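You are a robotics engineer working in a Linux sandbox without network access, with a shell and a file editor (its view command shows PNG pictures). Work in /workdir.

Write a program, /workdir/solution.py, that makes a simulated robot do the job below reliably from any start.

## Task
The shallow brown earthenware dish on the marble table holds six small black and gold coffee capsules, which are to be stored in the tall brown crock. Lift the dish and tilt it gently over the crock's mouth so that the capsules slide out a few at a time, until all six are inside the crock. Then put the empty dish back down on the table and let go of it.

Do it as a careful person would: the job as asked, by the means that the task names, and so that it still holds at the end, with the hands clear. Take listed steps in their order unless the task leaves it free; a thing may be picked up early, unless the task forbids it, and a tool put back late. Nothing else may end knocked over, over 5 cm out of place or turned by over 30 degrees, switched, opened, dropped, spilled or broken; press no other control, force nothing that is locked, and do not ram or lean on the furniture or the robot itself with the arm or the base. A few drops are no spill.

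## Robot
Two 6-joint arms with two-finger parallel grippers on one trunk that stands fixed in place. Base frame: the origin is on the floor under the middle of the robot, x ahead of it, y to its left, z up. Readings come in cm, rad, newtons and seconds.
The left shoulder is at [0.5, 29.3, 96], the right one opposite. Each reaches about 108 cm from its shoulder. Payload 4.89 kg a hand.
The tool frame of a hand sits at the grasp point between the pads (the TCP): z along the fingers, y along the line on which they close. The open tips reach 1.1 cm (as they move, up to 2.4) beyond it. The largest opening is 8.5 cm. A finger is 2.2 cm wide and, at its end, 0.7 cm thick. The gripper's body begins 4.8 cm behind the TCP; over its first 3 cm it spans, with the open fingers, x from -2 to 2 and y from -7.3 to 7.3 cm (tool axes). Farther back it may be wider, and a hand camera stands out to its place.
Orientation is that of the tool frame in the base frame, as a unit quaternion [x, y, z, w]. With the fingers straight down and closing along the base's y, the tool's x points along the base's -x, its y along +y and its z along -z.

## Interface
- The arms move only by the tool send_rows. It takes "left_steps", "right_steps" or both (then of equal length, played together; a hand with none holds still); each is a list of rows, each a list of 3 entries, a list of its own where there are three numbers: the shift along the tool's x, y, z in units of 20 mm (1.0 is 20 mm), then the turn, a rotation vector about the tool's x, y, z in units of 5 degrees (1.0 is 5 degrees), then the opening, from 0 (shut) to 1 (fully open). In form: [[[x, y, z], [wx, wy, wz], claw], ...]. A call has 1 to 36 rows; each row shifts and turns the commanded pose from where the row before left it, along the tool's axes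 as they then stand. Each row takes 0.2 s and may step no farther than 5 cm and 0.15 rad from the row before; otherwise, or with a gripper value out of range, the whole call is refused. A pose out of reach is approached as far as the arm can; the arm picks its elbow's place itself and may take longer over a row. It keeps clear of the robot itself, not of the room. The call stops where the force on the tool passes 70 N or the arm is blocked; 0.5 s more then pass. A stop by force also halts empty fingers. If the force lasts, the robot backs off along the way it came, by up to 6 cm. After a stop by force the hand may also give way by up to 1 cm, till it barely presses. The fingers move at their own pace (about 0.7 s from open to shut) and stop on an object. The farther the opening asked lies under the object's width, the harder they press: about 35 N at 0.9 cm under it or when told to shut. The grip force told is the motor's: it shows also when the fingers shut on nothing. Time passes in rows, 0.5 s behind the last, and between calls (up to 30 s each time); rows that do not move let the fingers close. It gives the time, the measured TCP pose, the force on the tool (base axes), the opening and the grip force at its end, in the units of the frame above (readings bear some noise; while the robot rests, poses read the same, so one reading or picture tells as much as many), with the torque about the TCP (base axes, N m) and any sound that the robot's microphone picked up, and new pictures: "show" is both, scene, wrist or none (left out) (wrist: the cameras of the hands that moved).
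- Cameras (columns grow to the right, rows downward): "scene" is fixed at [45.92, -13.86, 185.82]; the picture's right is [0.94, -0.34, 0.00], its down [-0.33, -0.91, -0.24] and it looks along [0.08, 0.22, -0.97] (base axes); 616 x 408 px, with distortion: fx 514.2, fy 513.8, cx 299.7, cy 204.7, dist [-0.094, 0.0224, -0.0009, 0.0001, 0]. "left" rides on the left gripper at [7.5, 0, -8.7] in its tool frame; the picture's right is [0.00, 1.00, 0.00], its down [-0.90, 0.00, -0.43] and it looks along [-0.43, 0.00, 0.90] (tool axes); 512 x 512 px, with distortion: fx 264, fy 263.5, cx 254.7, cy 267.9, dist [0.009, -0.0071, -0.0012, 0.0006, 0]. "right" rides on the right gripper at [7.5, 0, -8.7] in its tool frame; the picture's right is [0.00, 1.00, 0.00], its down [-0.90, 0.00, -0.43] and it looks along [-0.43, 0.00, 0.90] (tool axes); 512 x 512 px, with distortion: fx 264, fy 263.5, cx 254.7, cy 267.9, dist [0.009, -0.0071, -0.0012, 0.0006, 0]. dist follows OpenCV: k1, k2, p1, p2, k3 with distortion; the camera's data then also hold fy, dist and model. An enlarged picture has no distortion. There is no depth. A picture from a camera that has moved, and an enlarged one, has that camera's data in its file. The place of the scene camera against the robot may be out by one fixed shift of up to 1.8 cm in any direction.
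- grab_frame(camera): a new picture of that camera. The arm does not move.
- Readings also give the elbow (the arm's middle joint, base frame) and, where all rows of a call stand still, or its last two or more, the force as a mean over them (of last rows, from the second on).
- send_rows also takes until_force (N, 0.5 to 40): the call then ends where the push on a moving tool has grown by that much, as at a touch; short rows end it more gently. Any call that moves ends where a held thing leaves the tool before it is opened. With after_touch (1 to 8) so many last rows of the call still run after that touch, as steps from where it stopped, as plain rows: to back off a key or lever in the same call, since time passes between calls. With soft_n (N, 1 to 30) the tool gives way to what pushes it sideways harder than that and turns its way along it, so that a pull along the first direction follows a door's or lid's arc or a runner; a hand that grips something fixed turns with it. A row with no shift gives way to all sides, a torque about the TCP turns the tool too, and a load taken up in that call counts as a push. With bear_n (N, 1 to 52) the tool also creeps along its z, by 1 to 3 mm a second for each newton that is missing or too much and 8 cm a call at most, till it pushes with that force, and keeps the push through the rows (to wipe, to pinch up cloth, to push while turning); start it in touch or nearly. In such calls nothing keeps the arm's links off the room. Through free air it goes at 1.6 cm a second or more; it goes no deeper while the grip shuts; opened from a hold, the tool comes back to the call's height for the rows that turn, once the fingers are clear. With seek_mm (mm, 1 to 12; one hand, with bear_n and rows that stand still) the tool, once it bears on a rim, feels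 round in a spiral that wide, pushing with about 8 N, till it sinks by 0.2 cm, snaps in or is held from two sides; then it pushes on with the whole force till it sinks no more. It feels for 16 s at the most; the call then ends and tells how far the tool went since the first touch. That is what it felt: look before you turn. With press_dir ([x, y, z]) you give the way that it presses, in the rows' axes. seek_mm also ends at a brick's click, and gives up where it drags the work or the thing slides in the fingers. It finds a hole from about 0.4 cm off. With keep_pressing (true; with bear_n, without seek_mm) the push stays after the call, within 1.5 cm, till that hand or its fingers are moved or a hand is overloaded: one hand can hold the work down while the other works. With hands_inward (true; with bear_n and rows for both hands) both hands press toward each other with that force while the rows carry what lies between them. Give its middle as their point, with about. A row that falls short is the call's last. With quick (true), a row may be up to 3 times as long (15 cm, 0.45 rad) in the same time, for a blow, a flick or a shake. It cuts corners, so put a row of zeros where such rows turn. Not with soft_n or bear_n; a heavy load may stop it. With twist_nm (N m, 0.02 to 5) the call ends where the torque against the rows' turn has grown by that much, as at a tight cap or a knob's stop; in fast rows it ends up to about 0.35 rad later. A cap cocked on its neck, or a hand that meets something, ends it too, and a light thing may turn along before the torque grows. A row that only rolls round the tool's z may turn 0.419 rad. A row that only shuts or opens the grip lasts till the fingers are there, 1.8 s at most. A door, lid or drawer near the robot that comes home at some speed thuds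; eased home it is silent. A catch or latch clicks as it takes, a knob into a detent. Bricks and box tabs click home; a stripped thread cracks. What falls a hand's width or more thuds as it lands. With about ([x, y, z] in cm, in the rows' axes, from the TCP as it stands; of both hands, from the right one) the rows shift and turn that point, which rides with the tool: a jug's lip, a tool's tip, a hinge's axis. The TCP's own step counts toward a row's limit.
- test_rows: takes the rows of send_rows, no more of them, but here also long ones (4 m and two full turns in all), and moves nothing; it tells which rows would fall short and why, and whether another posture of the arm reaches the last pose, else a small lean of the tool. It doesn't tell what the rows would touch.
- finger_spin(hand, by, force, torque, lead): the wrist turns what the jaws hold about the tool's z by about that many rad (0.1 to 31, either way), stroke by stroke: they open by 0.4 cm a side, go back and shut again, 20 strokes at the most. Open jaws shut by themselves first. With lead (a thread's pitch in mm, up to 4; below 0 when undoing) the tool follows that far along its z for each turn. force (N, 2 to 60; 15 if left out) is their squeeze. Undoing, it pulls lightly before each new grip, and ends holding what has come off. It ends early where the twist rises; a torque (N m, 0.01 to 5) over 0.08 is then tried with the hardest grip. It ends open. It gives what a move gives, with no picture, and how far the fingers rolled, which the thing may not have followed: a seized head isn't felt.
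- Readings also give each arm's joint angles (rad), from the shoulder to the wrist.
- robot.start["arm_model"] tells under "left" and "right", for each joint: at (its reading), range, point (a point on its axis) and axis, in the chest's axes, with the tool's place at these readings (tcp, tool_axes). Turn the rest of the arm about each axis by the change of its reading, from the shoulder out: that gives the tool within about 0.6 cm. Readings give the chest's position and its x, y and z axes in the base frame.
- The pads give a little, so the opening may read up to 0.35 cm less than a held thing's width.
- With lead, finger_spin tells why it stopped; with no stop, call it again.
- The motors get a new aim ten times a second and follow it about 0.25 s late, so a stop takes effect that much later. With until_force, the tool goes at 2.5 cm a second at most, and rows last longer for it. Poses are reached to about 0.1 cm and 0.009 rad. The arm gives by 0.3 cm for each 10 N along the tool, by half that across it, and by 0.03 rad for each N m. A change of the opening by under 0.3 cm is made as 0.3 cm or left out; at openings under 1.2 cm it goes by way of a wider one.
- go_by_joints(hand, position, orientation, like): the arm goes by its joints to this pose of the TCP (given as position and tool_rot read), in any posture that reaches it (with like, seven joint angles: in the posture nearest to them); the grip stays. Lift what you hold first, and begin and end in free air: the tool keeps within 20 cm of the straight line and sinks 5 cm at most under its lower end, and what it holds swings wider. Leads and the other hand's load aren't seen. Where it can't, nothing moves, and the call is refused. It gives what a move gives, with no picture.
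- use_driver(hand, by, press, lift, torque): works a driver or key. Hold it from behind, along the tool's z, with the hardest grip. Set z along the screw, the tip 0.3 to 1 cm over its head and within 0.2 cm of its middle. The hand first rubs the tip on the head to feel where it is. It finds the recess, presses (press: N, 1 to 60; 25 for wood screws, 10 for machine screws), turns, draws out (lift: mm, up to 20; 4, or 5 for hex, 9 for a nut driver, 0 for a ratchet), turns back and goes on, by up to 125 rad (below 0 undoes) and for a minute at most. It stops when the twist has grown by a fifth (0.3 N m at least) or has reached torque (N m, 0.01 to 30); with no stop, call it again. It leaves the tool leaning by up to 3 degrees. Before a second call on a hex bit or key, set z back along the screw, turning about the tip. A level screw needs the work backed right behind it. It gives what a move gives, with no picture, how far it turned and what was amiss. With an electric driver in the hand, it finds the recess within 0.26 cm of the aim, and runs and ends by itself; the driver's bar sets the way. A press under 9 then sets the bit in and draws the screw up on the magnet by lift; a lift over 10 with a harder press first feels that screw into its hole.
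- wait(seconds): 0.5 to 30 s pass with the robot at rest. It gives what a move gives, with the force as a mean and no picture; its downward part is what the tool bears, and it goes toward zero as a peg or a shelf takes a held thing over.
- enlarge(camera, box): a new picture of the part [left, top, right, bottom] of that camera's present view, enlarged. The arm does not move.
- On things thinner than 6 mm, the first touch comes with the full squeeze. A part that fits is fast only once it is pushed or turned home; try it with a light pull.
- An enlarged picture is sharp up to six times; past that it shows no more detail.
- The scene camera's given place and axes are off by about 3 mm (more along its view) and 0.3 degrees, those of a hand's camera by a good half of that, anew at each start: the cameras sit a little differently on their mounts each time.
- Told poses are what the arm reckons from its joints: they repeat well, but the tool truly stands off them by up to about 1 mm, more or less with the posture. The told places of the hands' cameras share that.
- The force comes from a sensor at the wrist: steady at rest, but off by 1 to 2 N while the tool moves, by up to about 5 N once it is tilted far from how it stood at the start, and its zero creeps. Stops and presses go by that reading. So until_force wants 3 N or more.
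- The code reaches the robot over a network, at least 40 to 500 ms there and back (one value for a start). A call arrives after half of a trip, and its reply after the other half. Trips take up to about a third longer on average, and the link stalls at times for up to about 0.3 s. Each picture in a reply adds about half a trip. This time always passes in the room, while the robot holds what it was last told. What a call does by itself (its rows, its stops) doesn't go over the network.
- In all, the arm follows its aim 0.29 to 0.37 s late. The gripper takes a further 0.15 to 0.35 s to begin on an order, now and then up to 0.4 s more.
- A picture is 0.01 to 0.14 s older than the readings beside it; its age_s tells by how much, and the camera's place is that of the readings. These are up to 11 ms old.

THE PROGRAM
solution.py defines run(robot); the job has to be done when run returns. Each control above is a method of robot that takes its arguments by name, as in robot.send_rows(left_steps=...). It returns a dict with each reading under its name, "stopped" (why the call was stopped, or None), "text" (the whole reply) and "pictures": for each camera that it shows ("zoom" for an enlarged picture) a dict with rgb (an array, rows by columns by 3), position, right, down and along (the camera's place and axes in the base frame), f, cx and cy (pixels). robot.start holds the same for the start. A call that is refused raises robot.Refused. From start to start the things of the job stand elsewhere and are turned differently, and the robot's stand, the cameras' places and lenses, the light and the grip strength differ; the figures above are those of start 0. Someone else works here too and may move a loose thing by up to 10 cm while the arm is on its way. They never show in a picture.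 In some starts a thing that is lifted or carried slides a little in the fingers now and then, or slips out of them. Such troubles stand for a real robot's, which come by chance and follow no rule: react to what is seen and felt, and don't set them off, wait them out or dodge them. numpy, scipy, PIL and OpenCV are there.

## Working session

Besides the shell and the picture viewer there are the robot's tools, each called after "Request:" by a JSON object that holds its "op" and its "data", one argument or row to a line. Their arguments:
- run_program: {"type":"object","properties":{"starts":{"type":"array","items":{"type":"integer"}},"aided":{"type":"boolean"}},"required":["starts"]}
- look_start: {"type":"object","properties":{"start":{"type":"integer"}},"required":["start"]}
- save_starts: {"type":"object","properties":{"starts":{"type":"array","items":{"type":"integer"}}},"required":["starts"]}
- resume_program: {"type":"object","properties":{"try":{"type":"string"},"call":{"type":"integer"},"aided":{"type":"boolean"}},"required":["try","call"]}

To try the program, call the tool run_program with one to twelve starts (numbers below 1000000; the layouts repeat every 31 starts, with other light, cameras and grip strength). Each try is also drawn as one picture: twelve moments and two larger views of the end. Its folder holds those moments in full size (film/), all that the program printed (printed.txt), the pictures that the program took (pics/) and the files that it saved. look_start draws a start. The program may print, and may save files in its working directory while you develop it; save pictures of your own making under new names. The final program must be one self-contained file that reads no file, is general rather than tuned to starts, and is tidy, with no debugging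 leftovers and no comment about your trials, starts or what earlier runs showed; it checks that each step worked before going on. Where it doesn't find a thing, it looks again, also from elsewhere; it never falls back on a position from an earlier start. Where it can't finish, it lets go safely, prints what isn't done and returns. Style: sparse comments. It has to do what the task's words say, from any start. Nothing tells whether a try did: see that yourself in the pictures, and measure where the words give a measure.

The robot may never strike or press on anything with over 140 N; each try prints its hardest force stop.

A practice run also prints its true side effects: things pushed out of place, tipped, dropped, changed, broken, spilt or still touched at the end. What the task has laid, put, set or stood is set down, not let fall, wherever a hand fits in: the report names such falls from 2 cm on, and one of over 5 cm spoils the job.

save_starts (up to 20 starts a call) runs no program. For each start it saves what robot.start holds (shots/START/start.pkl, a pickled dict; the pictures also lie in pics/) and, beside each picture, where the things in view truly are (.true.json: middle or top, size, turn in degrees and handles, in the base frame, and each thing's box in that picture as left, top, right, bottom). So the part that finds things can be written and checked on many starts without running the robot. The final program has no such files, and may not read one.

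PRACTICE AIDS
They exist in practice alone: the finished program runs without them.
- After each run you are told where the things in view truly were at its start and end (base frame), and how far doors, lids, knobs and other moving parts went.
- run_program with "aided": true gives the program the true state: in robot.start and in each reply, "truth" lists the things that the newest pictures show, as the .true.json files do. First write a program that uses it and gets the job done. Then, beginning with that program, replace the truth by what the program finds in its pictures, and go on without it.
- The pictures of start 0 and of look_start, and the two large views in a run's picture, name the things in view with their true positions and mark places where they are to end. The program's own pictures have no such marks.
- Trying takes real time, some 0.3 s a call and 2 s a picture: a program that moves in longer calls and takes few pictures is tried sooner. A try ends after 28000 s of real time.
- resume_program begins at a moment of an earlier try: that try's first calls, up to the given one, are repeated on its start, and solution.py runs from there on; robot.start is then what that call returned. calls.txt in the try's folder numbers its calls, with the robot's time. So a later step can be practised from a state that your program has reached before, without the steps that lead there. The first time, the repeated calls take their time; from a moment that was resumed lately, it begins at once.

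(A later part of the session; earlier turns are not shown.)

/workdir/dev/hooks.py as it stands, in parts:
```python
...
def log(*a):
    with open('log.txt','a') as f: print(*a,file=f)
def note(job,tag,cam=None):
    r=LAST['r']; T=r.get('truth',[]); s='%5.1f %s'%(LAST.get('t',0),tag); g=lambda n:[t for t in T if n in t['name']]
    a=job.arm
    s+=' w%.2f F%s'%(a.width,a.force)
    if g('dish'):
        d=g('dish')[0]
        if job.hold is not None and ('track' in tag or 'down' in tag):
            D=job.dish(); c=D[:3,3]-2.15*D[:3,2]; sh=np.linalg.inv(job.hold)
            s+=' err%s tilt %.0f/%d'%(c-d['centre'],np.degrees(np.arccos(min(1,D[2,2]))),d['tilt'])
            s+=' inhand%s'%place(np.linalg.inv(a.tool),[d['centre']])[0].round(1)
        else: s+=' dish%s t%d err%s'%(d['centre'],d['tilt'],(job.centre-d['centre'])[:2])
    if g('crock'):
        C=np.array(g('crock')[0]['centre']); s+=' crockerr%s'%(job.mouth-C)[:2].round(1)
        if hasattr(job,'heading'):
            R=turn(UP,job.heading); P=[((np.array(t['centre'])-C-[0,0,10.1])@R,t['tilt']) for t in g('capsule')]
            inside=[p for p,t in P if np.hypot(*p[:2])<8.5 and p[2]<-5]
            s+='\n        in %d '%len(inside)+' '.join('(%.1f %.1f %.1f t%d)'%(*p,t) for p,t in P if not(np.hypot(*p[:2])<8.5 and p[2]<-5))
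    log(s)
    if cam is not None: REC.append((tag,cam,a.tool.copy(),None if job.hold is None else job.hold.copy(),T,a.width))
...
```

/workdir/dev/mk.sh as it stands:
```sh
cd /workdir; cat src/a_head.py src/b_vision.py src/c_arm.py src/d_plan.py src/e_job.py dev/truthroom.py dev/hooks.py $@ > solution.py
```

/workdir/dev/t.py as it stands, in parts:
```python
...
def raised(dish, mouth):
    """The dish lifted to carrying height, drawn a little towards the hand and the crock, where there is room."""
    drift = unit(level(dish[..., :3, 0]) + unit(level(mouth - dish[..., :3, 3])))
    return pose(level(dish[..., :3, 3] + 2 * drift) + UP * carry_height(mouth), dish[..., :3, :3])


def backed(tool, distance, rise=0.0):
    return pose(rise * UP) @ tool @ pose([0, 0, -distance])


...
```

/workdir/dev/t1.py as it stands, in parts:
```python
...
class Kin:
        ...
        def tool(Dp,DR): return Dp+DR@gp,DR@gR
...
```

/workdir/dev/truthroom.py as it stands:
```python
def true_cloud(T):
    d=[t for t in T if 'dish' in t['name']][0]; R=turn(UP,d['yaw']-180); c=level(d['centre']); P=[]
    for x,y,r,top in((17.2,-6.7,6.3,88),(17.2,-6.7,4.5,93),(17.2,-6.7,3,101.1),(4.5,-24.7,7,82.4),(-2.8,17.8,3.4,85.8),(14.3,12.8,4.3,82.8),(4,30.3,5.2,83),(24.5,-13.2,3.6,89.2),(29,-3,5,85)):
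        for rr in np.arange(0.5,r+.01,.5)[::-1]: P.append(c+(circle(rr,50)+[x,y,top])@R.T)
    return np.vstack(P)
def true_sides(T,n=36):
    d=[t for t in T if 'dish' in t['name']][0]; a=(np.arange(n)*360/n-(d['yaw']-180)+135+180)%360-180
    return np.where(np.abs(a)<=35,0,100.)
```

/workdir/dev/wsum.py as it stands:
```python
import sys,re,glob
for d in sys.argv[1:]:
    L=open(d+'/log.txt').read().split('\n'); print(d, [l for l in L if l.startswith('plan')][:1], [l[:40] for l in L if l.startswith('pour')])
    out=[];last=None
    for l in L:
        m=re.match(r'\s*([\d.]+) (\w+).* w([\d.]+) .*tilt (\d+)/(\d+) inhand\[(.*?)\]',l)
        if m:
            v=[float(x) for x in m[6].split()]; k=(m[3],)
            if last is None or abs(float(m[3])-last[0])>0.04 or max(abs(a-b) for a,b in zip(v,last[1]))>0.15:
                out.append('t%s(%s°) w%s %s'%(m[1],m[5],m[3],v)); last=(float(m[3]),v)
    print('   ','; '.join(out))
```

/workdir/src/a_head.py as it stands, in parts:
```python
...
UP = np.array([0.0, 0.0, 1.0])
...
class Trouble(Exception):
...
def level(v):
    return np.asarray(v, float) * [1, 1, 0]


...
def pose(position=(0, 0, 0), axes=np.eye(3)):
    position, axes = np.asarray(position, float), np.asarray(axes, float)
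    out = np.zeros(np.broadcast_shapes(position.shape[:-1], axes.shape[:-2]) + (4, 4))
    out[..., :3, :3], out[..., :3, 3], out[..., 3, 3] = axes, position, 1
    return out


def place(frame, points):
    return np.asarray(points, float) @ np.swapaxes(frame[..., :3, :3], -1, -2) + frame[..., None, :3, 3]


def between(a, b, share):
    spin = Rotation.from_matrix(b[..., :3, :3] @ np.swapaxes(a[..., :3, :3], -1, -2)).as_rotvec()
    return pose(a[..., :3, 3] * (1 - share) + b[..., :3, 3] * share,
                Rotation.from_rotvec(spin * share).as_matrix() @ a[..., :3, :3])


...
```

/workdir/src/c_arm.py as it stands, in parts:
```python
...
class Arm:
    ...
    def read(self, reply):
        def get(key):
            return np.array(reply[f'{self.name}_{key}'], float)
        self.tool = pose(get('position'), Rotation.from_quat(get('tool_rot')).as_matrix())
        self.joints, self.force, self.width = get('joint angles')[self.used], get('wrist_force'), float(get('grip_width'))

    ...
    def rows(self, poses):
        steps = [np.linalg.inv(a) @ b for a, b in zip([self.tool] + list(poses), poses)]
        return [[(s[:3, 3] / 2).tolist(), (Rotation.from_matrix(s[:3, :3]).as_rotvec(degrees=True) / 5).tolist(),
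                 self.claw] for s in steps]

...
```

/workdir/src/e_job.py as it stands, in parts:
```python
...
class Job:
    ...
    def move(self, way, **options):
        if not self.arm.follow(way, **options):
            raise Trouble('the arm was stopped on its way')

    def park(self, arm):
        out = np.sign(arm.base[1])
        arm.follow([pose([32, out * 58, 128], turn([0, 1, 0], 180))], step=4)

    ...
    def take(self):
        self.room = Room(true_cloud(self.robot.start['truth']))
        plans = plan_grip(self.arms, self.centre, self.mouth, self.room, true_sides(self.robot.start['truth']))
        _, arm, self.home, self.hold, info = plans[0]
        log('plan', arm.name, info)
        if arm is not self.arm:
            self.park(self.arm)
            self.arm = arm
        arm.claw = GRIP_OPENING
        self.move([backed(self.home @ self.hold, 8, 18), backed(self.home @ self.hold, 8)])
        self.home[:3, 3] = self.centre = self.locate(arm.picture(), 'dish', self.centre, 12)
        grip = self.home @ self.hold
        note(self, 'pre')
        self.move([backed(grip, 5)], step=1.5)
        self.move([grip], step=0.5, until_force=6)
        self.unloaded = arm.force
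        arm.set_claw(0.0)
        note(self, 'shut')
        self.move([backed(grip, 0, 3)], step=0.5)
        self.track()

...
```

View /workdir/dev/a.png

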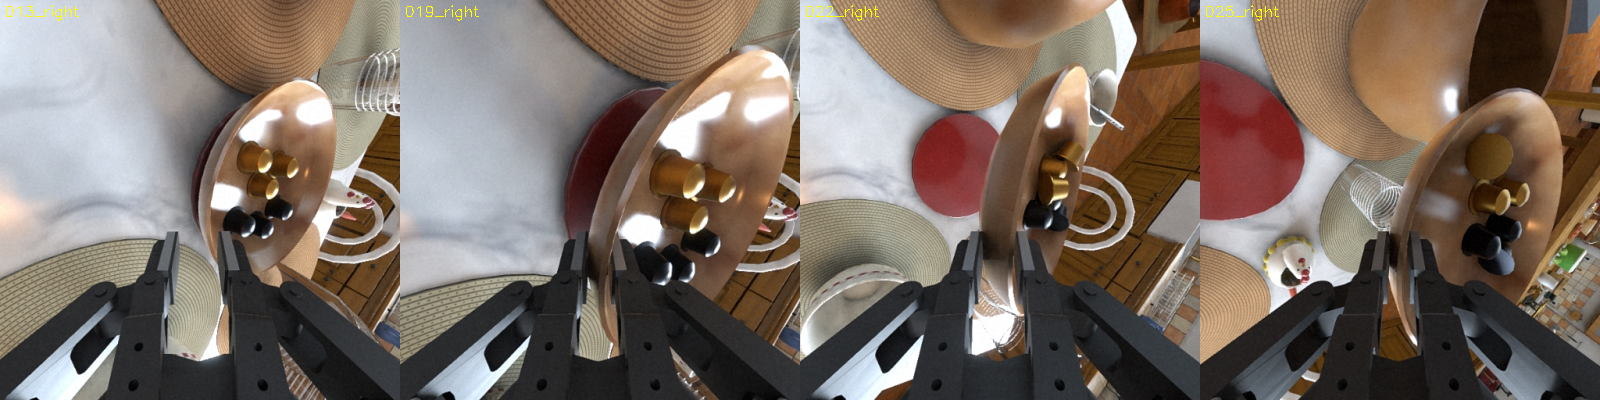

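```bash
cd /workdir; cat > dev/e1.py <<'E'

def inhand(job,r):
    a=job.arm; a.read(r); d=[t for t in r.get('truth',[]) if 'dish' in t['name']]
    if not d: return 'no dish'
    p=place(np.linalg.inv(a.tool),[d[0]['centre']])[0]
    return 't%.1f w%.2f g%.0f %s tilt%d'%(r['time'],a.width,r[a.name+'_gripper_force'],p.round(1),d[0]['tilt'])
def do(self):
    T=self.robot.start['truth']; self.centre=level(T[0]['centre'])+79*UP; self.mouth=level(T[1]['centre'])+94.3*UP
    self.locate=lambda cam,kind,around,span:around
    self.track=lambda:None
    self.arm=self.arms[1]; self.park(self.arms[0])
    self.take(); a=self.arm; R=self.robot
    top=raised(self.home,self.mouth)@self.hold
    def go(goal,n):
        b=a.tool.copy(); P=[between(b,goal,k/n) for k in range(1,n+1)]
        for i in range(0,n,4):
            r=R.send_rows(**{a.name+'_steps':a.rows(P[i:i+4])}); log(' go',inhand(self,r))
            if r['stopped']: raise Trouble(r['stopped'])
    go(top,16)
    for k in range(8): log('rest',inhand(self,R.wait(seconds=4)))
    for k in range(4):
        go(pose([-8,0,3])@top,8); go(top,8)
    for k in range(3): log('rest',inhand(self,R.wait(seconds=4)))
Job.do=do
E
sh dev/mk.sh dev/e1.py
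```

```text
(no output)
```

Request:
{"op": "run_program", "data": {
  "starts": [10,3,0],
  "aided": true
}}

```text
start 10: the program ran to its end; ended at 104 s after 38 calls; force stops 0; side effects: tea dish is still touched; picture: runs/011_start10/film.png
truly, at the start (base frame, cm): earthenware dish middle [75.0, 0.0, 76.9], turned 180.0 degrees; salting crock middle [54.0, 14.8, 84.3], turned 180.0 degrees; coffee capsule middle [80.0, -2.5, 76.5], turned 101.0 degrees; coffee capsule middle [76.6, -5.0, 76.5], turned 129.0 degrees; coffee capsule middle [80.6, 1.6, 76.5], turned 177.0 degrees; coffee capsule middle [71.0, 0.0, 76.5], turned 180.0 degrees; coffee capsule middle [75.0, 4.0, 76.5], turned 180.0 degrees; coffee capsule middle [75.0, 0.0, 76.5], turned 180.0 degrees
truly, at the end (base frame, cm): earthenware dish middle [73.2, 0.3, 100.5], turned -178.0 degrees; salting crock middle [54.0, 14.8, 84.3], turned 180.0 degrees; coffee capsule middle [78.3, -2.0, 100.5], turned 105.0 degrees; coffee capsule middle [75.0, -4.7, 99.6], turned 132.0 degrees; coffee capsule middle [78.7, 2.2, 101.3], turned 180.0 degrees; coffee capsule middle [69.3, 0.1, 99.6], turned -178.0 degrees; coffee capsule middle [73.0, 4.3, 100.9], turned -178.0 degrees; coffee capsule middle [73.2, 0.3, 100.2], turned -178.0 degrees; red trivet middle [75.0, 0.0, 74.4], turned 180.0 degrees; coffee bowl middle [79.5, -24.7, 78.3], turned 180.0 degrees; water carafe middle [92.2, -6.7, 87.6], turned 180.0 degrees; woven place mat middle [80.8, -27.2, 74.1], turned 172.0 degrees; ribbed glass middle [72.3, 17.8, 80.0], turned -180.0 degrees; ribbed glass middle [99.5, -13.2, 81.7], turned 180.0 degrees; marble table middle [80.2, 1.8, 37.0], turned 126.0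 degrees; china hen egg cup middle [89.3, 12.8, 78.4], turned -165.0 degrees

start 3: the program ran to its end; ended at 109 s after 39 calls; force stops 0; side effects: tea dish is still touched; picture: runs/011_start3/film.png
truly, at the start (base frame, cm): earthenware dish middle [70.0, 4.3, 76.9], turned 180.0 degrees; salting crock middle [49.0, 19.0, 84.3], turned 180.0 degrees; coffee capsule middle [75.0, 1.8, 76.5], turned 101.0 degrees; coffee capsule middle [71.6, -0.7, 76.5], turned 129.0 degrees; coffee capsule middle [75.6, 5.9, 76.5], turned 177.0 degrees; coffee capsule middle [66.0, 4.3, 76.5], turned 180.0 degrees; coffee capsule middle [70.0, 8.3, 76.5], turned 180.0 degrees; coffee capsule middle [70.0, 4.3, 76.5], turned 180.0 degrees
truly, at the end (base frame, cm): earthenware dish middle [68.6, 3.0, 99.2], turned 175.0 degrees; salting crock middle [49.0, 19.0, 84.3], turned 180.0 degrees; coffee capsule middle [73.5, -0.1, 98.9], turned 97.0 degrees; coffee capsule middle [69.8, -2.2, 99.1], turned 124.0 degrees; coffee capsule middle [74.5, 3.7, 98.7], turned 174.0 degrees; coffee capsule middle [64.8, 3.3, 99.0], turned 174.0 degrees; coffee capsule middle [69.3, 6.8, 98.7], turned 173.0 degrees; coffee capsule middle [68.8, 2.9, 98.9], turned 175.0 degrees; red trivet middle [70.0, 4.3, 74.4], turned 180.0 degrees; coffee bowl middle [74.5, -20.4, 78.3], turned 180.0 degrees; water carafe middle [87.2, -2.4, 87.6], turned 180.0 degrees; woven place mat middle [75.8, -22.9, 74.1], turned 172.0 degrees; ribbed glass middle [67.2, 22.1, 80.0], turned 180.0 degrees; ribbed glass middle [94.5, -8.9, 81.7], turned 180.0 degrees; china hen egg cup middle [84.3, 17.1, 78.4], turned -165.0 degrees; marble table middle [75.2, 6.1, 37.0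], turned 126.0 degrees

start 0: the program ran to its end; ended at 103 s after 38 calls; force stops 0; side effects: tea dish is still touched; picture: runs/011_start0/film.png
truly, at the start (base frame, cm): earthenware dish middle [78.1, -6.8, 76.9], turned 180.0 degrees; salting crock middle [57.0, 7.9, 84.3], turned 180.0 degrees; coffee capsule middle [83.1, -9.3, 76.5], turned 101.0 degrees; coffee capsule middle [79.7, -11.8, 76.5], turned 129.0 degrees; coffee capsule middle [83.7, -5.2, 76.5], turned 177.0 degrees; coffee capsule middle [74.1, -6.8, 76.5], turned 180.0 degrees; coffee capsule middle [78.1, -2.8, 76.5], turned 180.0 degrees; coffee capsule middle [78.1, -6.8, 76.5], turned 180.0 degrees
truly, at the end (base frame, cm): earthenware dish middle [77.0, -7.2, 100.8], turned 175.0 degrees; salting crock middle [57.0, 7.9, 84.3], turned 180.0 degrees; coffee capsule middle [81.7, -10.3, 100.8], turned 97.0 degrees; coffee capsule middle [78.1, -12.4, 99.8], turned 124.0 degrees; coffee capsule middle [82.8, -6.4, 101.5], turned 172.0 degrees; coffee capsule middle [73.0, -6.9, 99.8], turned 174.0 degrees; coffee capsule middle [77.5, -3.3, 101.1], turned 174.0 degrees; coffee capsule middle [77.0, -7.3, 100.4], turned 174.0 degrees; red trivet middle [78.1, -6.8, 74.3], turned 180.0 degrees; coffee bowl middle [82.6, -31.5, 78.3], turned 180.0 degrees; water carafe middle [95.3, -13.5, 87.6], turned 180.0 degrees; ribbed glass middle [75.3, 11.0, 80.0], turned 180.0 degrees; woven place mat middle [55.6, 6.5, 74.2], turned -131.0 degrees; woven place mat middle [83.9, -34.0, 74.1], turned 172.0 degrees; china hen egg cup middle [92.4, 6.0, 78.4], turned -165.0 degrees; marble table middle [83.3, -5.0, 37.0], turned 126.0 degrees
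```

```bash
cd /workdir; for s in 10 3 0; do echo == $s; cut -c1-90 runs/011_start$s/log.txt | awk '{printf "%s | ", $0; if (NR%3==0) print ""}'; echo; done
```

```text
== 10
plan right (array([24, -1,  0]), 1.1911568675519455, 1.3117934464806011, 180.0, 240) |   7.7 pre w2.43 F[-0.9  0.8  0.1] dish[75.0, 0.0, 76.9] t0 err[0. 0.] crockerr[0. 0.] |  14.9 shut w1.28 F[0.1 0.6 1.4] dish[74.9, -0.1, 76.9] t0 err[0.1 0.1] crockerr[0. 0.] | 
 go t18.7 w1.28 g25 [-0.   7.6  6.3] tilt1 |  go t20.4 w1.28 g25 [0.  7.6 6.3] tilt1 |  go t22.1 w1.28 g26 [0.  7.6 6.3] tilt1 | 
 go t23.7 w1.28 g25 [-0.   7.6  6.3] tilt1 | rest t28.5 w1.28 g25 [-0.   7.6  6.3] tilt1 | rest t33.2 w1.28 g25 [-0.   7.6  6.3] tilt1 | 
rest t37.9 w1.28 g26 [-0.   7.6  6.3] tilt1 | rest t42.6 w1.28 g25 [-0.   7.6  6.3] tilt1 | rest t47.4 w1.28 g25 [-0.   7.6  6.3] tilt1 | 
rest t52.1 w1.28 g25 [-0.   7.6  6.3] tilt1 | rest t56.8 w1.28 g26 [-0.   7.6  6.3] tilt1 | rest t61.5 w1.28 g25 [-0.   7.6  6.3] tilt1 | 
 go t64.1 w1.28 g25 [0.1 7.6 6.3] tilt1 |  go t65.8 w1.28 g25 [0.1 7.6 6.3] tilt1 |  go t67.5 w1.28 g25 [0.  7.6 6.3] tilt1 | 
 go t69.2 w1.22 g26 [0.1 7.8 6.6] tilt3 |  go t70.9 w1.22 g26 [0.  7.9 6.7] tilt3 |  go t72.6 w1.09 g26 [0.2 8.3 6.5] tilt7 | 
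 go t74.5 w1.09 g26 [0.1 8.2 6.5] tilt7 |  go t76.1 w1.09 g26 [0.1 8.2 6.5] tilt7 |  go t77.8 w1.09 g26 [0.2 8.2 6.5] tilt7 | 
 go t79.5 w1.09 g26 [0.1 8.3 6.4] tilt7 |  go t81.2 w1.09 g26 [0.1 8.2 6.4] tilt7 |  go t82.9 w1.09 g26 [0.1 8.2 6.5] tilt7 | 
 go t84.6 w1.09 g26 [0.1 8.3 6.4] tilt7 |  go t86.3 w1.09 g26 [0.1 8.3 6.4] tilt7 |  go t88.1 w1.09 g26 [0.1 8.3 6.5] tilt7 | 
 go t89.8 w0.90 g26 [0.2 8.7 6. ] tilt12 | rest t94.6 w0.90 g25 [0.2 8.7 6. ] tilt12 | rest t99.3 w0.90 g26 [0.2 8.7 6. ] tilt12 | 
rest t104.0 w0.90 g26 [0.2 8.7 6. ] tilt12 | 
== 3
plan left (array([25, -1,  0]), 1.0487804214648002, 0.0, 70.00000000000001, 180) |  14.2 pre w2.33 F[-0.4 -0.2  1. ] dish[70.0, 4.3, 76.9] t0 err[0. 0.] crockerr[0. 0.] |  21.4 shut w0.96 F[-0.3 -0.2  1.3] dish[70.7, 3.7, 76.9] t0 err[-0.7  0.6] crockerr[0. 0.] | 
 go t25.3 w0.96 g21 [-0.9  7.4  5.9] tilt0 |  go t26.9 w0.96 g21 [-0.8  7.4  6. ] tilt1 |  go t28.8 w1.08 g20 [-0.7  7.   6.3] tilt3 | 
 go t30.4 w1.08 g20 [-0.8  7.1  6.3] tilt3 | rest t35.0 w1.08 g20 [-0.8  7.1  6.3] tilt3 | rest t39.7 w1.08 g20 [-0.8  7.1  6.3] tilt3 | 
rest t44.4 w1.08 g20 [-0.8  7.1  6.3] tilt3 | rest t49.0 w1.08 g20 [-0.8  7.1  6.3] tilt3 | rest t53.7 w1.08 g20 [-0.8  7.1  6.3] tilt3 | 
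rest t58.3 w1.08 g21 [-0.8  7.1  6.3] tilt3 | rest t63.0 w1.08 g20 [-0.8  7.1  6.3] tilt3 | rest t67.7 w1.08 g21 [-0.8  7.1  6.3] tilt3 | 
 go t69.5 w1.08 g20 [-0.8  7.1  6.3] tilt3 |  go t71.1 w1.08 g20 [-0.7  7.   6.3] tilt3 |  go t72.8 w1.08 g20 [-0.8  7.1  6.3] tilt3 | 
 go t74.4 w1.08 g20 [-0.8  7.1  6.3] tilt3 |  go t76.1 w1.08 g20 [-0.8  7.   6.3] tilt3 |  go t78.0 w1.08 g20 [-0.8  7.   6.3] tilt3 | 
 go t79.6 w1.08 g20 [-0.8  7.   6.3] tilt3 |  go t81.5 w1.08 g20 [-0.8  7.   6.3] tilt3 |  go t83.1 w1.08 g20 [-0.8  7.   6.4] tilt3 | 
 go t84.8 w1.08 g20 [-0.8  7.   6.3] tilt3 |  go t86.5 w1.08 g20 [-0.8  7.1  6.3] tilt3 |  go t88.2 w1.08 g21 [-0.8  7.   6.3] tilt3 | 
 go t89.9 w1.08 g20 [-0.9  7.1  6.3] tilt3 |  go t91.5 w1.12 g20 [-0.8  7.   6.3] tilt3 |  go t93.2 w1.12 g20 [-0.8  7.   6.4] tilt3 | 
 go t94.8 w1.12 g20 [-0.8  7.   6.4] tilt3 | rest t99.5 w1.12 g20 [-0.8  7.   6.4] tilt3 | rest t104.1 w1.12 g20 [-0.8  7.   6.4] tilt3 | 
rest t108.8 w1.12 g20 [-0.8  7.   6.4] tilt3 | 
== 0
plan right (array([22,  1,  0]), 1.396353097031343, 0.3312084140704293, -50.0, 180) |  10.5 pre w2.43 F[ 0.8 -0.4 -0.7] dish[78.1, -6.8, 76.9] t0 err[0. 0.] crockerr[0. 0.] |  17.4 shut w0.99 F[ 0.2 -0.5 -1. ] dish[78.5, -7.4, 77.1] t2 err[-0.4  0.6] crockerr[0. 0. | 
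 go t21.0 w0.99 g34 [ 0.7 -7.7  6. ] tilt3 |  go t22.6 w0.99 g35 [ 0.8 -7.7  6.1] tilt3 |  go t24.2 w0.99 g35 [ 0.7 -7.8  6. ] tilt3 | 
 go t25.8 w0.88 g35 [ 0.7 -8.1  5.9] tilt6 | rest t30.4 w0.88 g34 [ 0.7 -8.1  5.9] tilt6 | rest t35.2 w0.88 g35 [ 0.7 -8.1  5.9] tilt6 | 
rest t39.9 w0.88 g35 [ 0.7 -8.1  5.9] tilt6 | rest t44.6 w0.88 g35 [ 0.7 -8.1  5.9] tilt6 | rest t49.2 w0.88 g35 [ 0.7 -8.1  5.9] tilt6 | 
rest t53.9 w0.88 g35 [ 0.7 -8.1  5.9] tilt6 | rest t58.6 w0.88 g35 [ 0.7 -8.1  5.9] tilt6 | rest t63.3 w0.88 g35 [ 0.7 -8.1  5.9] tilt6 | 
 go t64.9 w0.72 g35 [ 0.7 -8.4  5.8] tilt10 |  go t66.4 w0.72 g35 [ 0.6 -8.5  5.9] tilt10 |  go t68.0 w0.72 g35 [ 0.6 -8.5  5.9] tilt10 | 
 go t69.6 w0.72 g35 [ 0.7 -8.5  5.9] tilt10 |  go t71.2 w0.61 g34 [ 0.7 -8.8  5.8] tilt13 |  go t72.9 w0.61 g34 [ 0.7 -8.8  5.7] tilt13 | 
 go t74.5 w0.61 g35 [ 0.7 -8.8  5.7] tilt13 |  go t76.1 w0.61 g34 [ 0.7 -8.8  5.7] tilt13 |  go t77.8 w0.61 g34 [ 0.8 -8.8  5.7] tilt13 | 
 go t79.4 w0.61 g35 [ 0.7 -8.8  5.7] tilt13 |  go t81.0 w0.61 g35 [ 0.7 -8.8  5.7] tilt13 |  go t82.7 w0.61 g35 [ 0.7 -8.7  5.7] tilt13 | 
 go t84.2 w0.61 g34 [ 0.7 -8.8  5.7] tilt13 |  go t86.0 w0.61 g34 [ 0.7 -8.7  5.7] tilt13 |  go t87.5 w0.61 g34 [ 0.7 -8.8  5.7] tilt13 | 
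 go t89.1 w0.61 g34 [ 0.7 -8.7  5.7] tilt13 | rest t93.8 w0.61 g34 [ 0.7 -8.8  5.7] tilt13 | rest t98.5 w0.61 g35 [ 0.7 -8.8  5.7] tilt13 | 
rest t103.2 w0.61 g34 [ 0.7 -8.8  5.7] tilt13 | 
```

```bash
cd /workdir; python3 - <<'E'
s=open('src/e_job.py').read()
s=s.replace("""        self.move([backed(grip, 5)], step=1.5)
        self.move([grip], step=0.5, until_force=6)
""","""        inward = pose(-0.45 * self.home[:3, 0])
        self.move([inward @ backed(grip, 5)], step=1.5)
        self.move([inward @ backed(grip, 2.8), grip], step=0.5, until_force=8)
""")
open('src/e_job.py','w').write(s)
s=open('src/c_arm.py').read()
s=s.replace("""        self.joints, self.force, self.width =""","""        self.squeeze = float(get('gripper_force'))
        self.joints, self.force, self.width =""")
open('src/c_arm.py','w').write(s)
s=open('dev/hooks.py').read()
s=s.replace("s+=' w%.2f F%s'%(a.width,a.force)","s+=' g%.0f w%.2f F%s'%(a.squeeze,a.width,a.force)")
open('dev/hooks.py','w').write(s)
s=open('dev/wsum.py').read()
s=s.replace("print(d, [l for l in L if l.startswith('plan')][:1], [l[:40] for l in L if l.startswith('pour')])","print(d, [l[5:32] for l in L if l.startswith('plan')][:1], [l.split()[2:] for l in L if l.startswith('pour')], [re.search(r' g\\d+',l)[0] for l in L if ' shut ' in l and ' g' in l][:1], [l.strip()[:5] for l in L if l.startswith('        in')][-1:])")
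open('dev/wsum.py','w').write(s)
E
sh dev/mk.sh
```

```text
(no output)
```

Request:
{"op": "run_program", "data": {
  "starts": [14,15,17,18,19,20,21,22,23,24,26,27],
  "aided": true
}}

```text
start 14: the program ran to its end; ended at 100 s after 50 calls; force stops 0; side effects: none; picture: runs/012_start14/film.png
truly, at the start (base frame, cm): earthenware dish middle [75.0, -19.4, 76.9], turned 180.0 degrees; salting crock middle [53.9, -4.7, 84.3], turned 180.0 degrees; coffee capsule middle [80.0, -21.9, 76.5], turned 101.0 degrees; coffee capsule middle [76.6, -24.4, 76.5], turned 129.0 degrees; coffee capsule middle [80.6, -17.8, 76.5], turned 177.0 degrees; coffee capsule middle [71.0, -19.4, 76.5], turned 180.0 degrees; coffee capsule middle [75.0, -15.4, 76.5], turned 180.0 degrees; coffee capsule middle [75.0, -19.4, 76.5], turned 180.0 degrees
truly, at the end (base frame, cm): earthenware dish middle [75.1, -19.3, 76.9], turned 179.0 degrees; salting crock middle [53.9, -4.7, 84.3], turned 180.0 degrees; coffee capsule middle [52.6, 0.1, 76.3], turned 0.0 degrees; coffee capsule middle [58.4, -4.4, 76.3], turned -63.0 degrees; coffee capsule middle [53.8, -3.4, 76.3], turned 63.0 degrees; coffee capsule middle [57.4, -1.6, 76.3], turned -60.0 degrees; coffee capsule middle [52.1, -8.9, 76.2], turned 74.0 degrees; coffee capsule middle [57.7, -7.6, 76.3], turned -163.0 degrees; coffee bowl middle [79.5, -44.1, 78.3], turned 180.0 degrees; water carafe middle [92.2, -26.1, 87.6], turned 180.0 degrees; woven place mat middle [80.8, -46.6, 74.1], turned 172.0 degrees; ribbed glass middle [72.2, -1.6, 80.0], turned 180.0 degrees; ribbed glass middle [99.5, -32.6, 81.7], turned 180.0 degrees; china hen egg cup middle [89.3, -6.6, 78.4],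 turned -165.0 degrees; marble table middle [80.2, -17.6, 37.0], turned 126.0 degrees; woven place mat middle [52.5, -6.1, 74.2], turned -131.0 degrees

start 15: the program ran to its end; ended at 112 s after 50 calls; force stops 0; side effects: none; picture: runs/012_start15/film.png
truly, at the start (base frame, cm): earthenware dish middle [78.0, -6.8, 76.9], turned 180.0 degrees; salting crock middle [56.9, 7.9, 84.3], turned 180.0 degrees; coffee capsule middle [83.0, -9.3, 76.5], turned 101.0 degrees; coffee capsule middle [79.6, -11.8, 76.5], turned 129.0 degrees; coffee capsule middle [83.6, -5.2, 76.5], turned 177.0 degrees; coffee capsule middle [74.0, -6.8, 76.5], turned 180.0 degrees; coffee capsule middle [78.0, -2.8, 76.5], turned 180.0 degrees; coffee capsule middle [78.0, -6.8, 76.5], turned 180.0 degrees
truly, at the end (base frame, cm): earthenware dish middle [78.0, -6.4, 76.9], turned -178.0 degrees; salting crock middle [56.9, 7.9, 84.3], turned 180.0 degrees; coffee capsule middle [54.0, 10.6, 76.4], turned 158.0 degrees; coffee capsule middle [58.7, 12.0, 76.3], turned -136.0 degrees; coffee capsule middle [58.3, 6.0, 76.3], turned 32.0 degrees; coffee capsule middle [61.3, 5.9, 76.3], turned 121.0 degrees; coffee capsule middle [59.9, 9.2, 76.4], turned 141.0 degrees; coffee capsule middle [54.0, 5.1, 76.2], turned -165.0 degrees; red trivet middle [78.0, -6.8, 74.3], turned 180.0 degrees; coffee bowl middle [82.5, -31.5, 78.3], turned 180.0 degrees; water carafe middle [95.2, -13.5, 87.6], turned 180.0 degrees; ribbed glass middle [75.2, 11.0, 80.0], turned 180.0 degrees; woven place mat middle [83.8, -34.0, 74.1], turned 172.0 degrees; woven place mat middle [55.5, 6.5, 74.2], turned -131.0 degrees; china hen egg cup middle [92.3, 6.0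, 78.4], turned -165.0 degrees; ribbed glass middle [102.5, -20.0, 81.7], turned 180.0 degrees

start 17: the program ran to its end; ended at 101 s after 51 calls; force stops 0; side effects: none; picture: runs/012_start17/film.png
truly, at the start (base frame, cm): earthenware dish middle [75.0, -0.5, 76.9], turned 180.0 degrees; salting crock middle [54.0, 14.2, 84.3], turned 180.0 degrees; coffee capsule middle [80.0, -3.0, 76.5], turned 101.0 degrees; coffee capsule middle [76.6, -5.5, 76.5], turned 129.0 degrees; coffee capsule middle [80.6, 1.1, 76.5], turned 177.0 degrees; coffee capsule middle [71.0, -0.5, 76.5], turned 180.0 degrees; coffee capsule middle [75.0, 3.5, 76.5], turned 180.0 degrees; coffee capsule middle [75.0, -0.5, 76.5], turned 180.0 degrees
truly, at the end (base frame, cm): earthenware dish middle [75.4, -0.8, 76.9], turned 177.0 degrees; salting crock middle [54.0, 14.2, 84.3], turned 180.0 degrees; coffee capsule middle [54.2, 16.0, 76.4], turned 109.0 degrees; coffee capsule middle [51.7, 10.7, 76.2], turned 64.0 degrees; coffee capsule middle [49.7, 14.1, 76.3], turned 155.0 degrees; coffee capsule middle [55.7, 11.0, 76.3], turned 148.0 degrees; coffee capsule middle [57.7, 17.4, 76.3], turned 6.0 degrees; coffee capsule middle [54.7, 18.8, 76.3], turned -66.0 degrees; coffee bowl middle [79.5, -25.2, 78.3], turned 180.0 degrees; water carafe middle [92.2, -7.2, 87.6], turned 180.0 degrees; woven place mat middle [80.8, -27.7, 74.1], turned 172.0 degrees; ribbed glass middle [99.5, -13.7, 81.7], turned 180.0 degrees; ribbed glass middle [72.2, 17.3, 80.0], turned 180.0 degrees; china hen egg cup middle [89.3, 12.3, 78.4], turned -165.0 degrees; marble table middle [80.2, 1.3, 37.0], turned 126.0 degrees; woven place mat middle [52.5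, 12.8, 74.2], turned -131.0 degrees

start 18: the program ran to its end; ended at 85 s after 41 calls; force stops 0; side effects: tea dish tipped; tea dish is still touched; picture: runs/012_start18/film.png
truly, at the start (base frame, cm): earthenware dish middle [66.9, -6.8, 76.9], turned 180.0 degrees; salting crock middle [45.8, 7.9, 84.3], turned 180.0 degrees; coffee capsule middle [71.9, -9.3, 76.5], turned 101.0 degrees; coffee capsule middle [68.5, -11.8, 76.5], turned 129.0 degrees; coffee capsule middle [72.5, -5.2, 76.5], turned 177.0 degrees; coffee capsule middle [62.9, -6.8, 76.5], turned 180.0 degrees; coffee capsule middle [66.9, -2.8, 76.5], turned 180.0 degrees; coffee capsule middle [66.9, -6.8, 76.5], turned 180.0 degrees
truly, at the end (base frame, cm): earthenware dish middle [46.1, 7.4, 103.4], turned -150.0 degrees; salting crock middle [45.8, 7.9, 84.3], turned 180.0 degrees; coffee capsule middle [49.4, 10.4, 76.3], turned 44.0 degrees; coffee capsule middle [49.0, 4.1, 76.4], turned -114.0 degrees; coffee capsule middle [50.3, 7.1, 76.3], turned -34.0 degrees; coffee capsule middle [40.7, 8.0, 76.3], turned 33.0 degrees; coffee capsule middle [44.3, 5.5, 76.2], turned -179.0 degrees; coffee capsule middle [43.5, 11.1, 76.3], turned 139.0 degrees; woven place mat middle [44.4, 6.5, 74.2], turned -131.0 degrees; ribbed glass middle [64.1, 11.0, 80.0], turned 180.0 degrees
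Not done: the arm was stopped on its way

start 19: the program ran to its end; ended at 109 s after 50 calls; force stops 0; side effects: none; picture: runs/012_start19/film.png
truly, at the start (base frame, cm): earthenware dish middle [75.0, -15.8, 76.9], turned 180.0 degrees; salting crock middle [53.9, -1.1, 84.3], turned 180.0 degrees; coffee capsule middle [80.0, -18.3, 76.5], turned 101.0 degrees; coffee capsule middle [76.6, -20.8, 76.5], turned 129.0 degrees; coffee capsule middle [80.6, -14.2, 76.5], turned 177.0 degrees; coffee capsule middle [71.0, -15.8, 76.5], turned 180.0 degrees; coffee capsule middle [75.0, -11.8, 76.5], turned 180.0 degrees; coffee capsule middle [75.0, -15.8, 76.5], turned 180.0 degrees
truly, at the end (base frame, cm): earthenware dish middle [75.1, -15.7, 76.9], turned -180.0 degrees; salting crock middle [53.9, -1.1, 84.3], turned 180.0 degrees; coffee capsule middle [49.8, -3.2, 76.2], turned -139.0 degrees; coffee capsule middle [55.8, 3.0, 76.4], turned 50.0 degrees; coffee capsule middle [48.8, -0.3, 77.2], turned 27.0 degrees; coffee capsule middle [51.3, 2.0, 76.3], turned 20.0 degrees; coffee capsule middle [57.0, 0.3, 76.3], turned 69.0 degrees; coffee capsule middle [53.9, -4.3, 76.3], turned -28.0 degrees; coffee bowl middle [79.5, -40.5, 78.3], turned 180.0 degrees; water carafe middle [92.2, -22.5, 87.6], turned 180.0 degrees; woven place mat middle [80.8, -43.0, 74.1], turned 172.0 degrees; ribbed glass middle [72.2, 2.0, 80.0], turned 180.0 degrees; ribbed glass middle [99.5, -29.0, 81.7], turned 180.0 degrees; china hen egg cup middle [89.3, -3.0, 78.4], turned -165.0 degrees; marble table middle [80.2, -14.0, 37.0], turned 126.0 degrees; woven place mat middle [52.5, -2.5, 74.2], turned -131.0 degrees

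start 20: the program ran to its end; ended at 107 s after 50 calls; force stops 0; side effects: none; picture: runs/012_start20/film.png
truly, at the start (base frame, cm): earthenware dish middle [74.1, -6.8, 76.9], turned 180.0 degrees; salting crock middle [53.0, 7.9, 84.3], turned 180.0 degrees; coffee capsule middle [79.1, -9.3, 76.5], turned 101.0 degrees; coffee capsule middle [75.7, -11.8, 76.5], turned 129.0 degrees; coffee capsule middle [79.7, -5.2, 76.5], turned 177.0 degrees; coffee capsule middle [70.1, -6.8, 76.5], turned 180.0 degrees; coffee capsule middle [74.1, -2.8, 76.5], turned 180.0 degrees; coffee capsule middle [74.1, -6.8, 76.5], turned 180.0 degrees
truly, at the end (base frame, cm): earthenware dish middle [74.3, -6.7, 76.9], turned 180.0 degrees; salting crock middle [53.0, 7.9, 84.3], turned 180.0 degrees; coffee capsule middle [50.5, 3.8, 76.2], turned -22.0 degrees; coffee capsule middle [56.0, 5.1, 76.3], turned 29.0 degrees; coffee capsule middle [55.7, 8.9, 76.4], turned 116.0 degrees; coffee capsule middle [54.4, 12.4, 76.4], turned 148.0 degrees; coffee capsule middle [51.9, 9.5, 76.3], turned -13.0 degrees; coffee capsule middle [49.0, 8.7, 76.3], turned -129.0 degrees; red trivet middle [74.1, -6.8, 74.3], turned 180.0 degrees; ribbed glass middle [71.3, 11.0, 80.0], turned 180.0 degrees; woven place mat middle [51.6, 6.5, 74.2], turned -131.0 degrees; water carafe middle [91.3, -13.5, 87.6], turned 180.0 degrees; coffee bowl middle [78.6, -31.5, 78.3], turned 180.0 degrees; china hen egg cup middle [88.4, 6.0, 78.4], turned -165.0 degrees; woven place mat middle [79.9, -34.0, 74.1], turned 172.0 degrees; marble table middle [79.3, -5.0, 37.0], turned 126.0 degrees

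start 21: the program ran to its end; ended at 114 s after 50 calls; force stops 0; side effects: none; picture: runs/012_start21/film.png
truly, at the start (base frame, cm): earthenware dish middle [80.0, -15.8, 76.9], turned 180.0 degrees; salting crock middle [58.9, -1.1, 84.3], turned -180.0 degrees; coffee capsule middle [85.0, -18.3, 76.5], turned 101.0 degrees; coffee capsule middle [81.6, -20.8, 76.5], turned 129.0 degrees; coffee capsule middle [85.6, -14.2, 76.5], turned 177.0 degrees; coffee capsule middle [76.0, -15.8, 76.5], turned 180.0 degrees; coffee capsule middle [80.0, -11.8, 76.5], turned 180.0 degrees; coffee capsule middle [80.0, -15.8, 76.5], turned 180.0 degrees
truly, at the end (base frame, cm): earthenware dish middle [80.0, -15.8, 76.9], turned 180.0 degrees; salting crock middle [58.9, -1.1, 84.3], turned -180.0 degrees; coffee capsule middle [58.3, -0.1, 76.3], turned -24.0 degrees; coffee capsule middle [55.3, 1.4, 76.3], turned 63.0 degrees; coffee capsule middle [56.6, -3.5, 76.3], turned 155.0 degrees; coffee capsule middle [57.6, 3.0, 76.3], turned 20.0 degrees; coffee bowl middle [84.5, -40.5, 78.3], turned 180.0 degrees; water carafe middle [97.2, -22.5, 87.6], turned 180.0 degrees; ribbed glass middle [77.2, 2.0, 80.0], turned -180.0 degrees; woven place mat middle [85.8, -43.0, 74.1], turned 172.0 degrees; woven place mat middle [57.5, -2.5, 74.2], turned -131.0 degrees; china hen egg cup middle [94.3, -3.0, 78.4], turned -165.0 degrees; marble table middle [85.2, -14.0, 37.0], turned 126.0 degrees

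start 22: the program ran to its end; ended at 92 s after 50 calls; force stops 0; side effects: none; picture: runs/012_start22/film.png
truly, at the start (base frame, cm): earthenware dish middle [68.6, -11.8, 76.9], turned 180.0 degrees; salting crock middle [47.5, 2.9, 84.3], turned -180.0 degrees; coffee capsule middle [73.6, -14.3, 76.5], turned 101.0 degrees; coffee capsule middle [70.2, -16.8, 76.5], turned 129.0 degrees; coffee capsule middle [74.2, -10.2, 76.5], turned 177.0 degrees; coffee capsule middle [64.6, -11.8, 76.5], turned 180.0 degrees; coffee capsule middle [68.6, -7.8, 76.5], turned 180.0 degrees; coffee capsule middle [68.6, -11.8, 76.5], turned 180.0 degrees
truly, at the end (base frame, cm): earthenware dish middle [68.6, -12.0, 76.9], turned -180.0 degrees; salting crock middle [47.5, 2.9, 84.3], turned -180.0 degrees; coffee capsule middle [51.4, 0.0, 76.3], turned -75.0 degrees; coffee capsule middle [47.9, 2.7, 76.3], turned -87.0 degrees; coffee capsule middle [51.2, 6.5, 76.3], turned 84.0 degrees; coffee capsule middle [45.2, 6.3, 76.3], turned -100.0 degrees; coffee capsule middle [44.4, 3.1, 76.2], turned 154.0 degrees; coffee capsule middle [45.3, -0.6, 76.3], turned -76.0 degrees; coffee bowl middle [73.1, -36.5, 78.3], turned 180.0 degrees; water carafe middle [85.8, -18.5, 87.6], turned 180.0 degrees; woven place mat middle [74.4, -39.0, 74.1], turned 172.0 degrees; ribbed glass middle [65.8, 6.0, 80.0], turned -180.0 degrees; ribbed glass middle [93.1, -25.0, 81.7], turned 180.0 degrees; china hen egg cup middle [82.9, 1.0, 78.4], turned -165.0 degrees; marble table middle [73.8, -10.0, 37.0], turned 126.0 degrees; woven place mat middle [46.1, 1.5, 74.2], turned -131.0 degrees

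start 23: the program ran to its end; ended at 112 s after 51 calls; force stops 0; side effects: none; picture: runs/012_start23/film.png
truly, at the start (base frame, cm): earthenware dish middle [80.0, 1.1, 76.9], turned 180.0 degrees; salting crock middle [58.9, 15.8, 84.3], turned -180.0 degrees; coffee capsule middle [85.0, -1.4, 76.5], turned 101.0 degrees; coffee capsule middle [81.6, -3.9, 76.5], turned 129.0 degrees; coffee capsule middle [85.6, 2.7, 76.5], turned 177.0 degrees; coffee capsule middle [76.0, 1.1, 76.5], turned 180.0 degrees; coffee capsule middle [80.0, 5.1, 76.5], turned 180.0 degrees; coffee capsule middle [80.0, 1.1, 76.5], turned 180.0 degrees
truly, at the end (base frame, cm): earthenware dish middle [80.1, 1.9, 76.9], turned -179.0 degrees; salting crock middle [58.9, 15.8, 84.3], turned -180.0 degrees; coffee capsule middle [62.3, 19.7, 76.3], turned -157.0 degrees; coffee capsule middle [58.8, 17.6, 76.4], turned -42.0 degrees; coffee capsule middle [56.0, 16.6, 76.3], turned 146.0 degrees; coffee capsule middle [57.8, 11.7, 76.3], turned -17.0 degrees; coffee capsule middle [54.7, 19.1, 76.4], turned 102.0 degrees; coffee capsule middle [59.4, 14.1, 76.3], turned -145.0 degrees; coffee bowl middle [84.5, -23.6, 78.3], turned 180.0 degrees; water carafe middle [97.2, -5.6, 87.6], turned 180.0 degrees; red trivet middle [80.0, 1.1, 74.3], turned -180.0 degrees; woven place mat middle [85.8, -26.1, 74.1], turned 172.0 degrees; ribbed glass middle [104.5, -12.1, 81.7], turned 180.0 degrees; ribbed glass middle [77.2, 18.9, 80.0], turned -180.0 degrees; china hen egg cup middle [94.3, 13.9, 78.4], turned -165.0 degrees; marble table middle [85.2, 2.9, 37.0], turned 126.0 degrees

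start 24: the program ran to its end; ended at 105 s after 50 calls; force stops 0; side effects: none; picture: runs/012_start24/film.png
truly, at the start (base frame, cm): earthenware dish middle [96.2, 1.8, 76.9], turned -135.0 degrees; salting crock middle [70.9, -2.7, 84.3], turned -135.0 degrees; coffee capsule middle [101.5, 3.6, 76.5], turned 146.0 degrees; coffee capsule middle [100.9, -0.6, 76.5], turned 174.0 degrees; coffee capsule middle [99.1, 6.9, 76.5], turned -138.0 degrees; coffee capsule middle [93.4, -1.0, 76.5], turned -135.0 degrees; coffee capsule middle [93.4, 4.6, 76.5], turned -135.0 degrees; coffee capsule middle [96.2, 1.8, 76.5], turned -135.0 degrees
truly, at the end (base frame, cm): earthenware dish middle [96.5, 2.6, 76.9], turned -140.0 degrees; salting crock middle [70.9, -2.7, 84.3], turned -135.0 degrees; coffee capsule middle [67.9, -6.7, 76.2], turned -87.0 degrees; coffee capsule middle [73.5, -7.3, 76.4], turned -137.0 degrees; coffee capsule middle [70.0, 0.3, 76.3], turned -129.0 degrees; coffee capsule middle [67.2, -0.1, 76.4], turned -66.0 degrees; coffee capsule middle [74.6, -1.6, 76.4], turned 79.0 degrees; coffee capsule middle [66.6, -2.8, 76.3], turned 88.0 degrees; red trivet middle [96.2, 1.8, 74.3], turned -135.0 degrees; coffee bowl middle [116.9, -12.5, 78.3], turned -135.0 degrees; water carafe middle [113.1, 9.2, 87.6], turned -135.0 degrees; ribbed glass middle [81.7, 12.4, 80.0], turned -135.0 degrees; woven place mat middle [70.9, -4.7, 74.2], turned -86.0 degrees; woven place mat middle [119.6, -13.3, 74.1], turned -143.0 degrees; china hen egg cup middle [97.3, 21.0, 78.4], turned -120.0 degrees; marble table middle [98.6, 6.7, 37.0], turned 172.0 degrees
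Not done: the arm was stopped on its way

start 26: the program ran to its end; ended at 90 s after 50 calls; force stops 0; side effects: none; picture: runs/012_start26/film.png
truly, at the start (base frame, cm): earthenware dish middle [75.0, -18.0, 76.9], turned 180.0 degrees; salting crock middle [53.9, -3.3, 84.3], turned 180.0 degrees; coffee capsule middle [80.0, -20.5, 76.5], turned 101.0 degrees; coffee capsule middle [76.6, -23.0, 76.5], turned 129.0 degrees; coffee capsule middle [80.6, -16.4, 76.5], turned 177.0 degrees; coffee capsule middle [71.0, -18.0, 76.5], turned 180.0 degrees; coffee capsule middle [75.0, -14.0, 76.5], turned 180.0 degrees; coffee capsule middle [75.0, -18.0, 76.5], turned 180.0 degrees
truly, at the end (base frame, cm): earthenware dish middle [74.9, -18.5, 76.9], turned 180.0 degrees; salting crock middle [53.9, -3.3, 84.3], turned 180.0 degrees; coffee capsule middle [55.3, -4.5, 76.3], turned 36.0 degrees; coffee capsule middle [54.1, -7.5, 76.2], turned -142.0 degrees; coffee capsule middle [50.3, -1.1, 76.3], turned -47.0 degrees; coffee capsule middle [56.0, 0.2, 76.3], turned -167.0 degrees; coffee capsule middle [49.9, -4.5, 76.3], turned 115.0 degrees; coffee capsule middle [51.4, -6.8, 76.3], turned -51.0 degrees; coffee bowl middle [79.5, -42.7, 78.3], turned 180.0 degrees; water carafe middle [92.2, -24.7, 87.6], turned 180.0 degrees; woven place mat middle [80.8, -45.2, 74.1], turned 172.0 degrees; ribbed glass middle [72.2, -0.2, 80.0], turned 180.0 degrees; ribbed glass middle [99.5, -31.2, 81.7], turned 180.0 degrees; china hen egg cup middle [89.3, -5.2, 78.4], turned -165.0 degrees; woven place mat middle [52.5, -4.7, 74.2], turned -131.0 degrees; marble table middle [80.2, -16.2, 37.0], turned 126.0 degrees

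start 27: the program ran to its end; ended at 98 s after 50 calls; force stops 0; side effects: none; picture: runs/012_start27/film.png
truly, at the start (base frame, cm): earthenware dish middle [75.1, -6.8, 76.9], turned 180.0 degrees; salting crock middle [54.0, 7.9, 84.3], turned 180.0 degrees; coffee capsule middle [80.1, -9.3, 76.5], turned 101.0 degrees; coffee capsule middle [76.7, -11.8, 76.5], turned 129.0 degrees; coffee capsule middle [80.7, -5.2, 76.5], turned 177.0 degrees; coffee capsule middle [71.1, -6.8, 76.5], turned 180.0 degrees; coffee capsule middle [75.1, -2.8, 76.5], turned 180.0 degrees; coffee capsule middle [75.1, -6.8, 76.5], turned 180.0 degrees
truly, at the end (base frame, cm): earthenware dish middle [74.8, -6.7, 76.9], turned -178.0 degrees; salting crock middle [54.0, 7.9, 84.3], turned 180.0 degrees; coffee capsule middle [52.1, 3.8, 76.2], turned 57.0 degrees; coffee capsule middle [56.2, 11.7, 76.3], turned 135.0 degrees; coffee capsule middle [53.3, 7.2, 76.3], turned 142.0 degrees; coffee capsule middle [53.5, 12.8, 76.3], turned -52.0 degrees; coffee capsule middle [55.0, 9.1, 77.2], turned -165.0 degrees; coffee capsule middle [50.0, 6.9, 76.3], turned 29.0 degrees; red trivet middle [75.1, -6.8, 74.3], turned 180.0 degrees; ribbed glass middle [72.3, 11.0, 80.0], turned 180.0 degrees; woven place mat middle [52.6, 6.5, 74.2], turned -131.0 degrees; coffee bowl middle [79.6, -31.5, 78.3], turned 180.0 degrees; water carafe middle [92.3, -13.5, 87.6], turned 180.0 degrees; china hen egg cup middle [89.4, 6.0, 78.4], turned -165.0 degrees; woven place mat middle [80.9, -34.0, 74.1], turned 172.0 degrees; marble table middle [80.3, -5.0, 37.0], turned 126.0 degrees
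```

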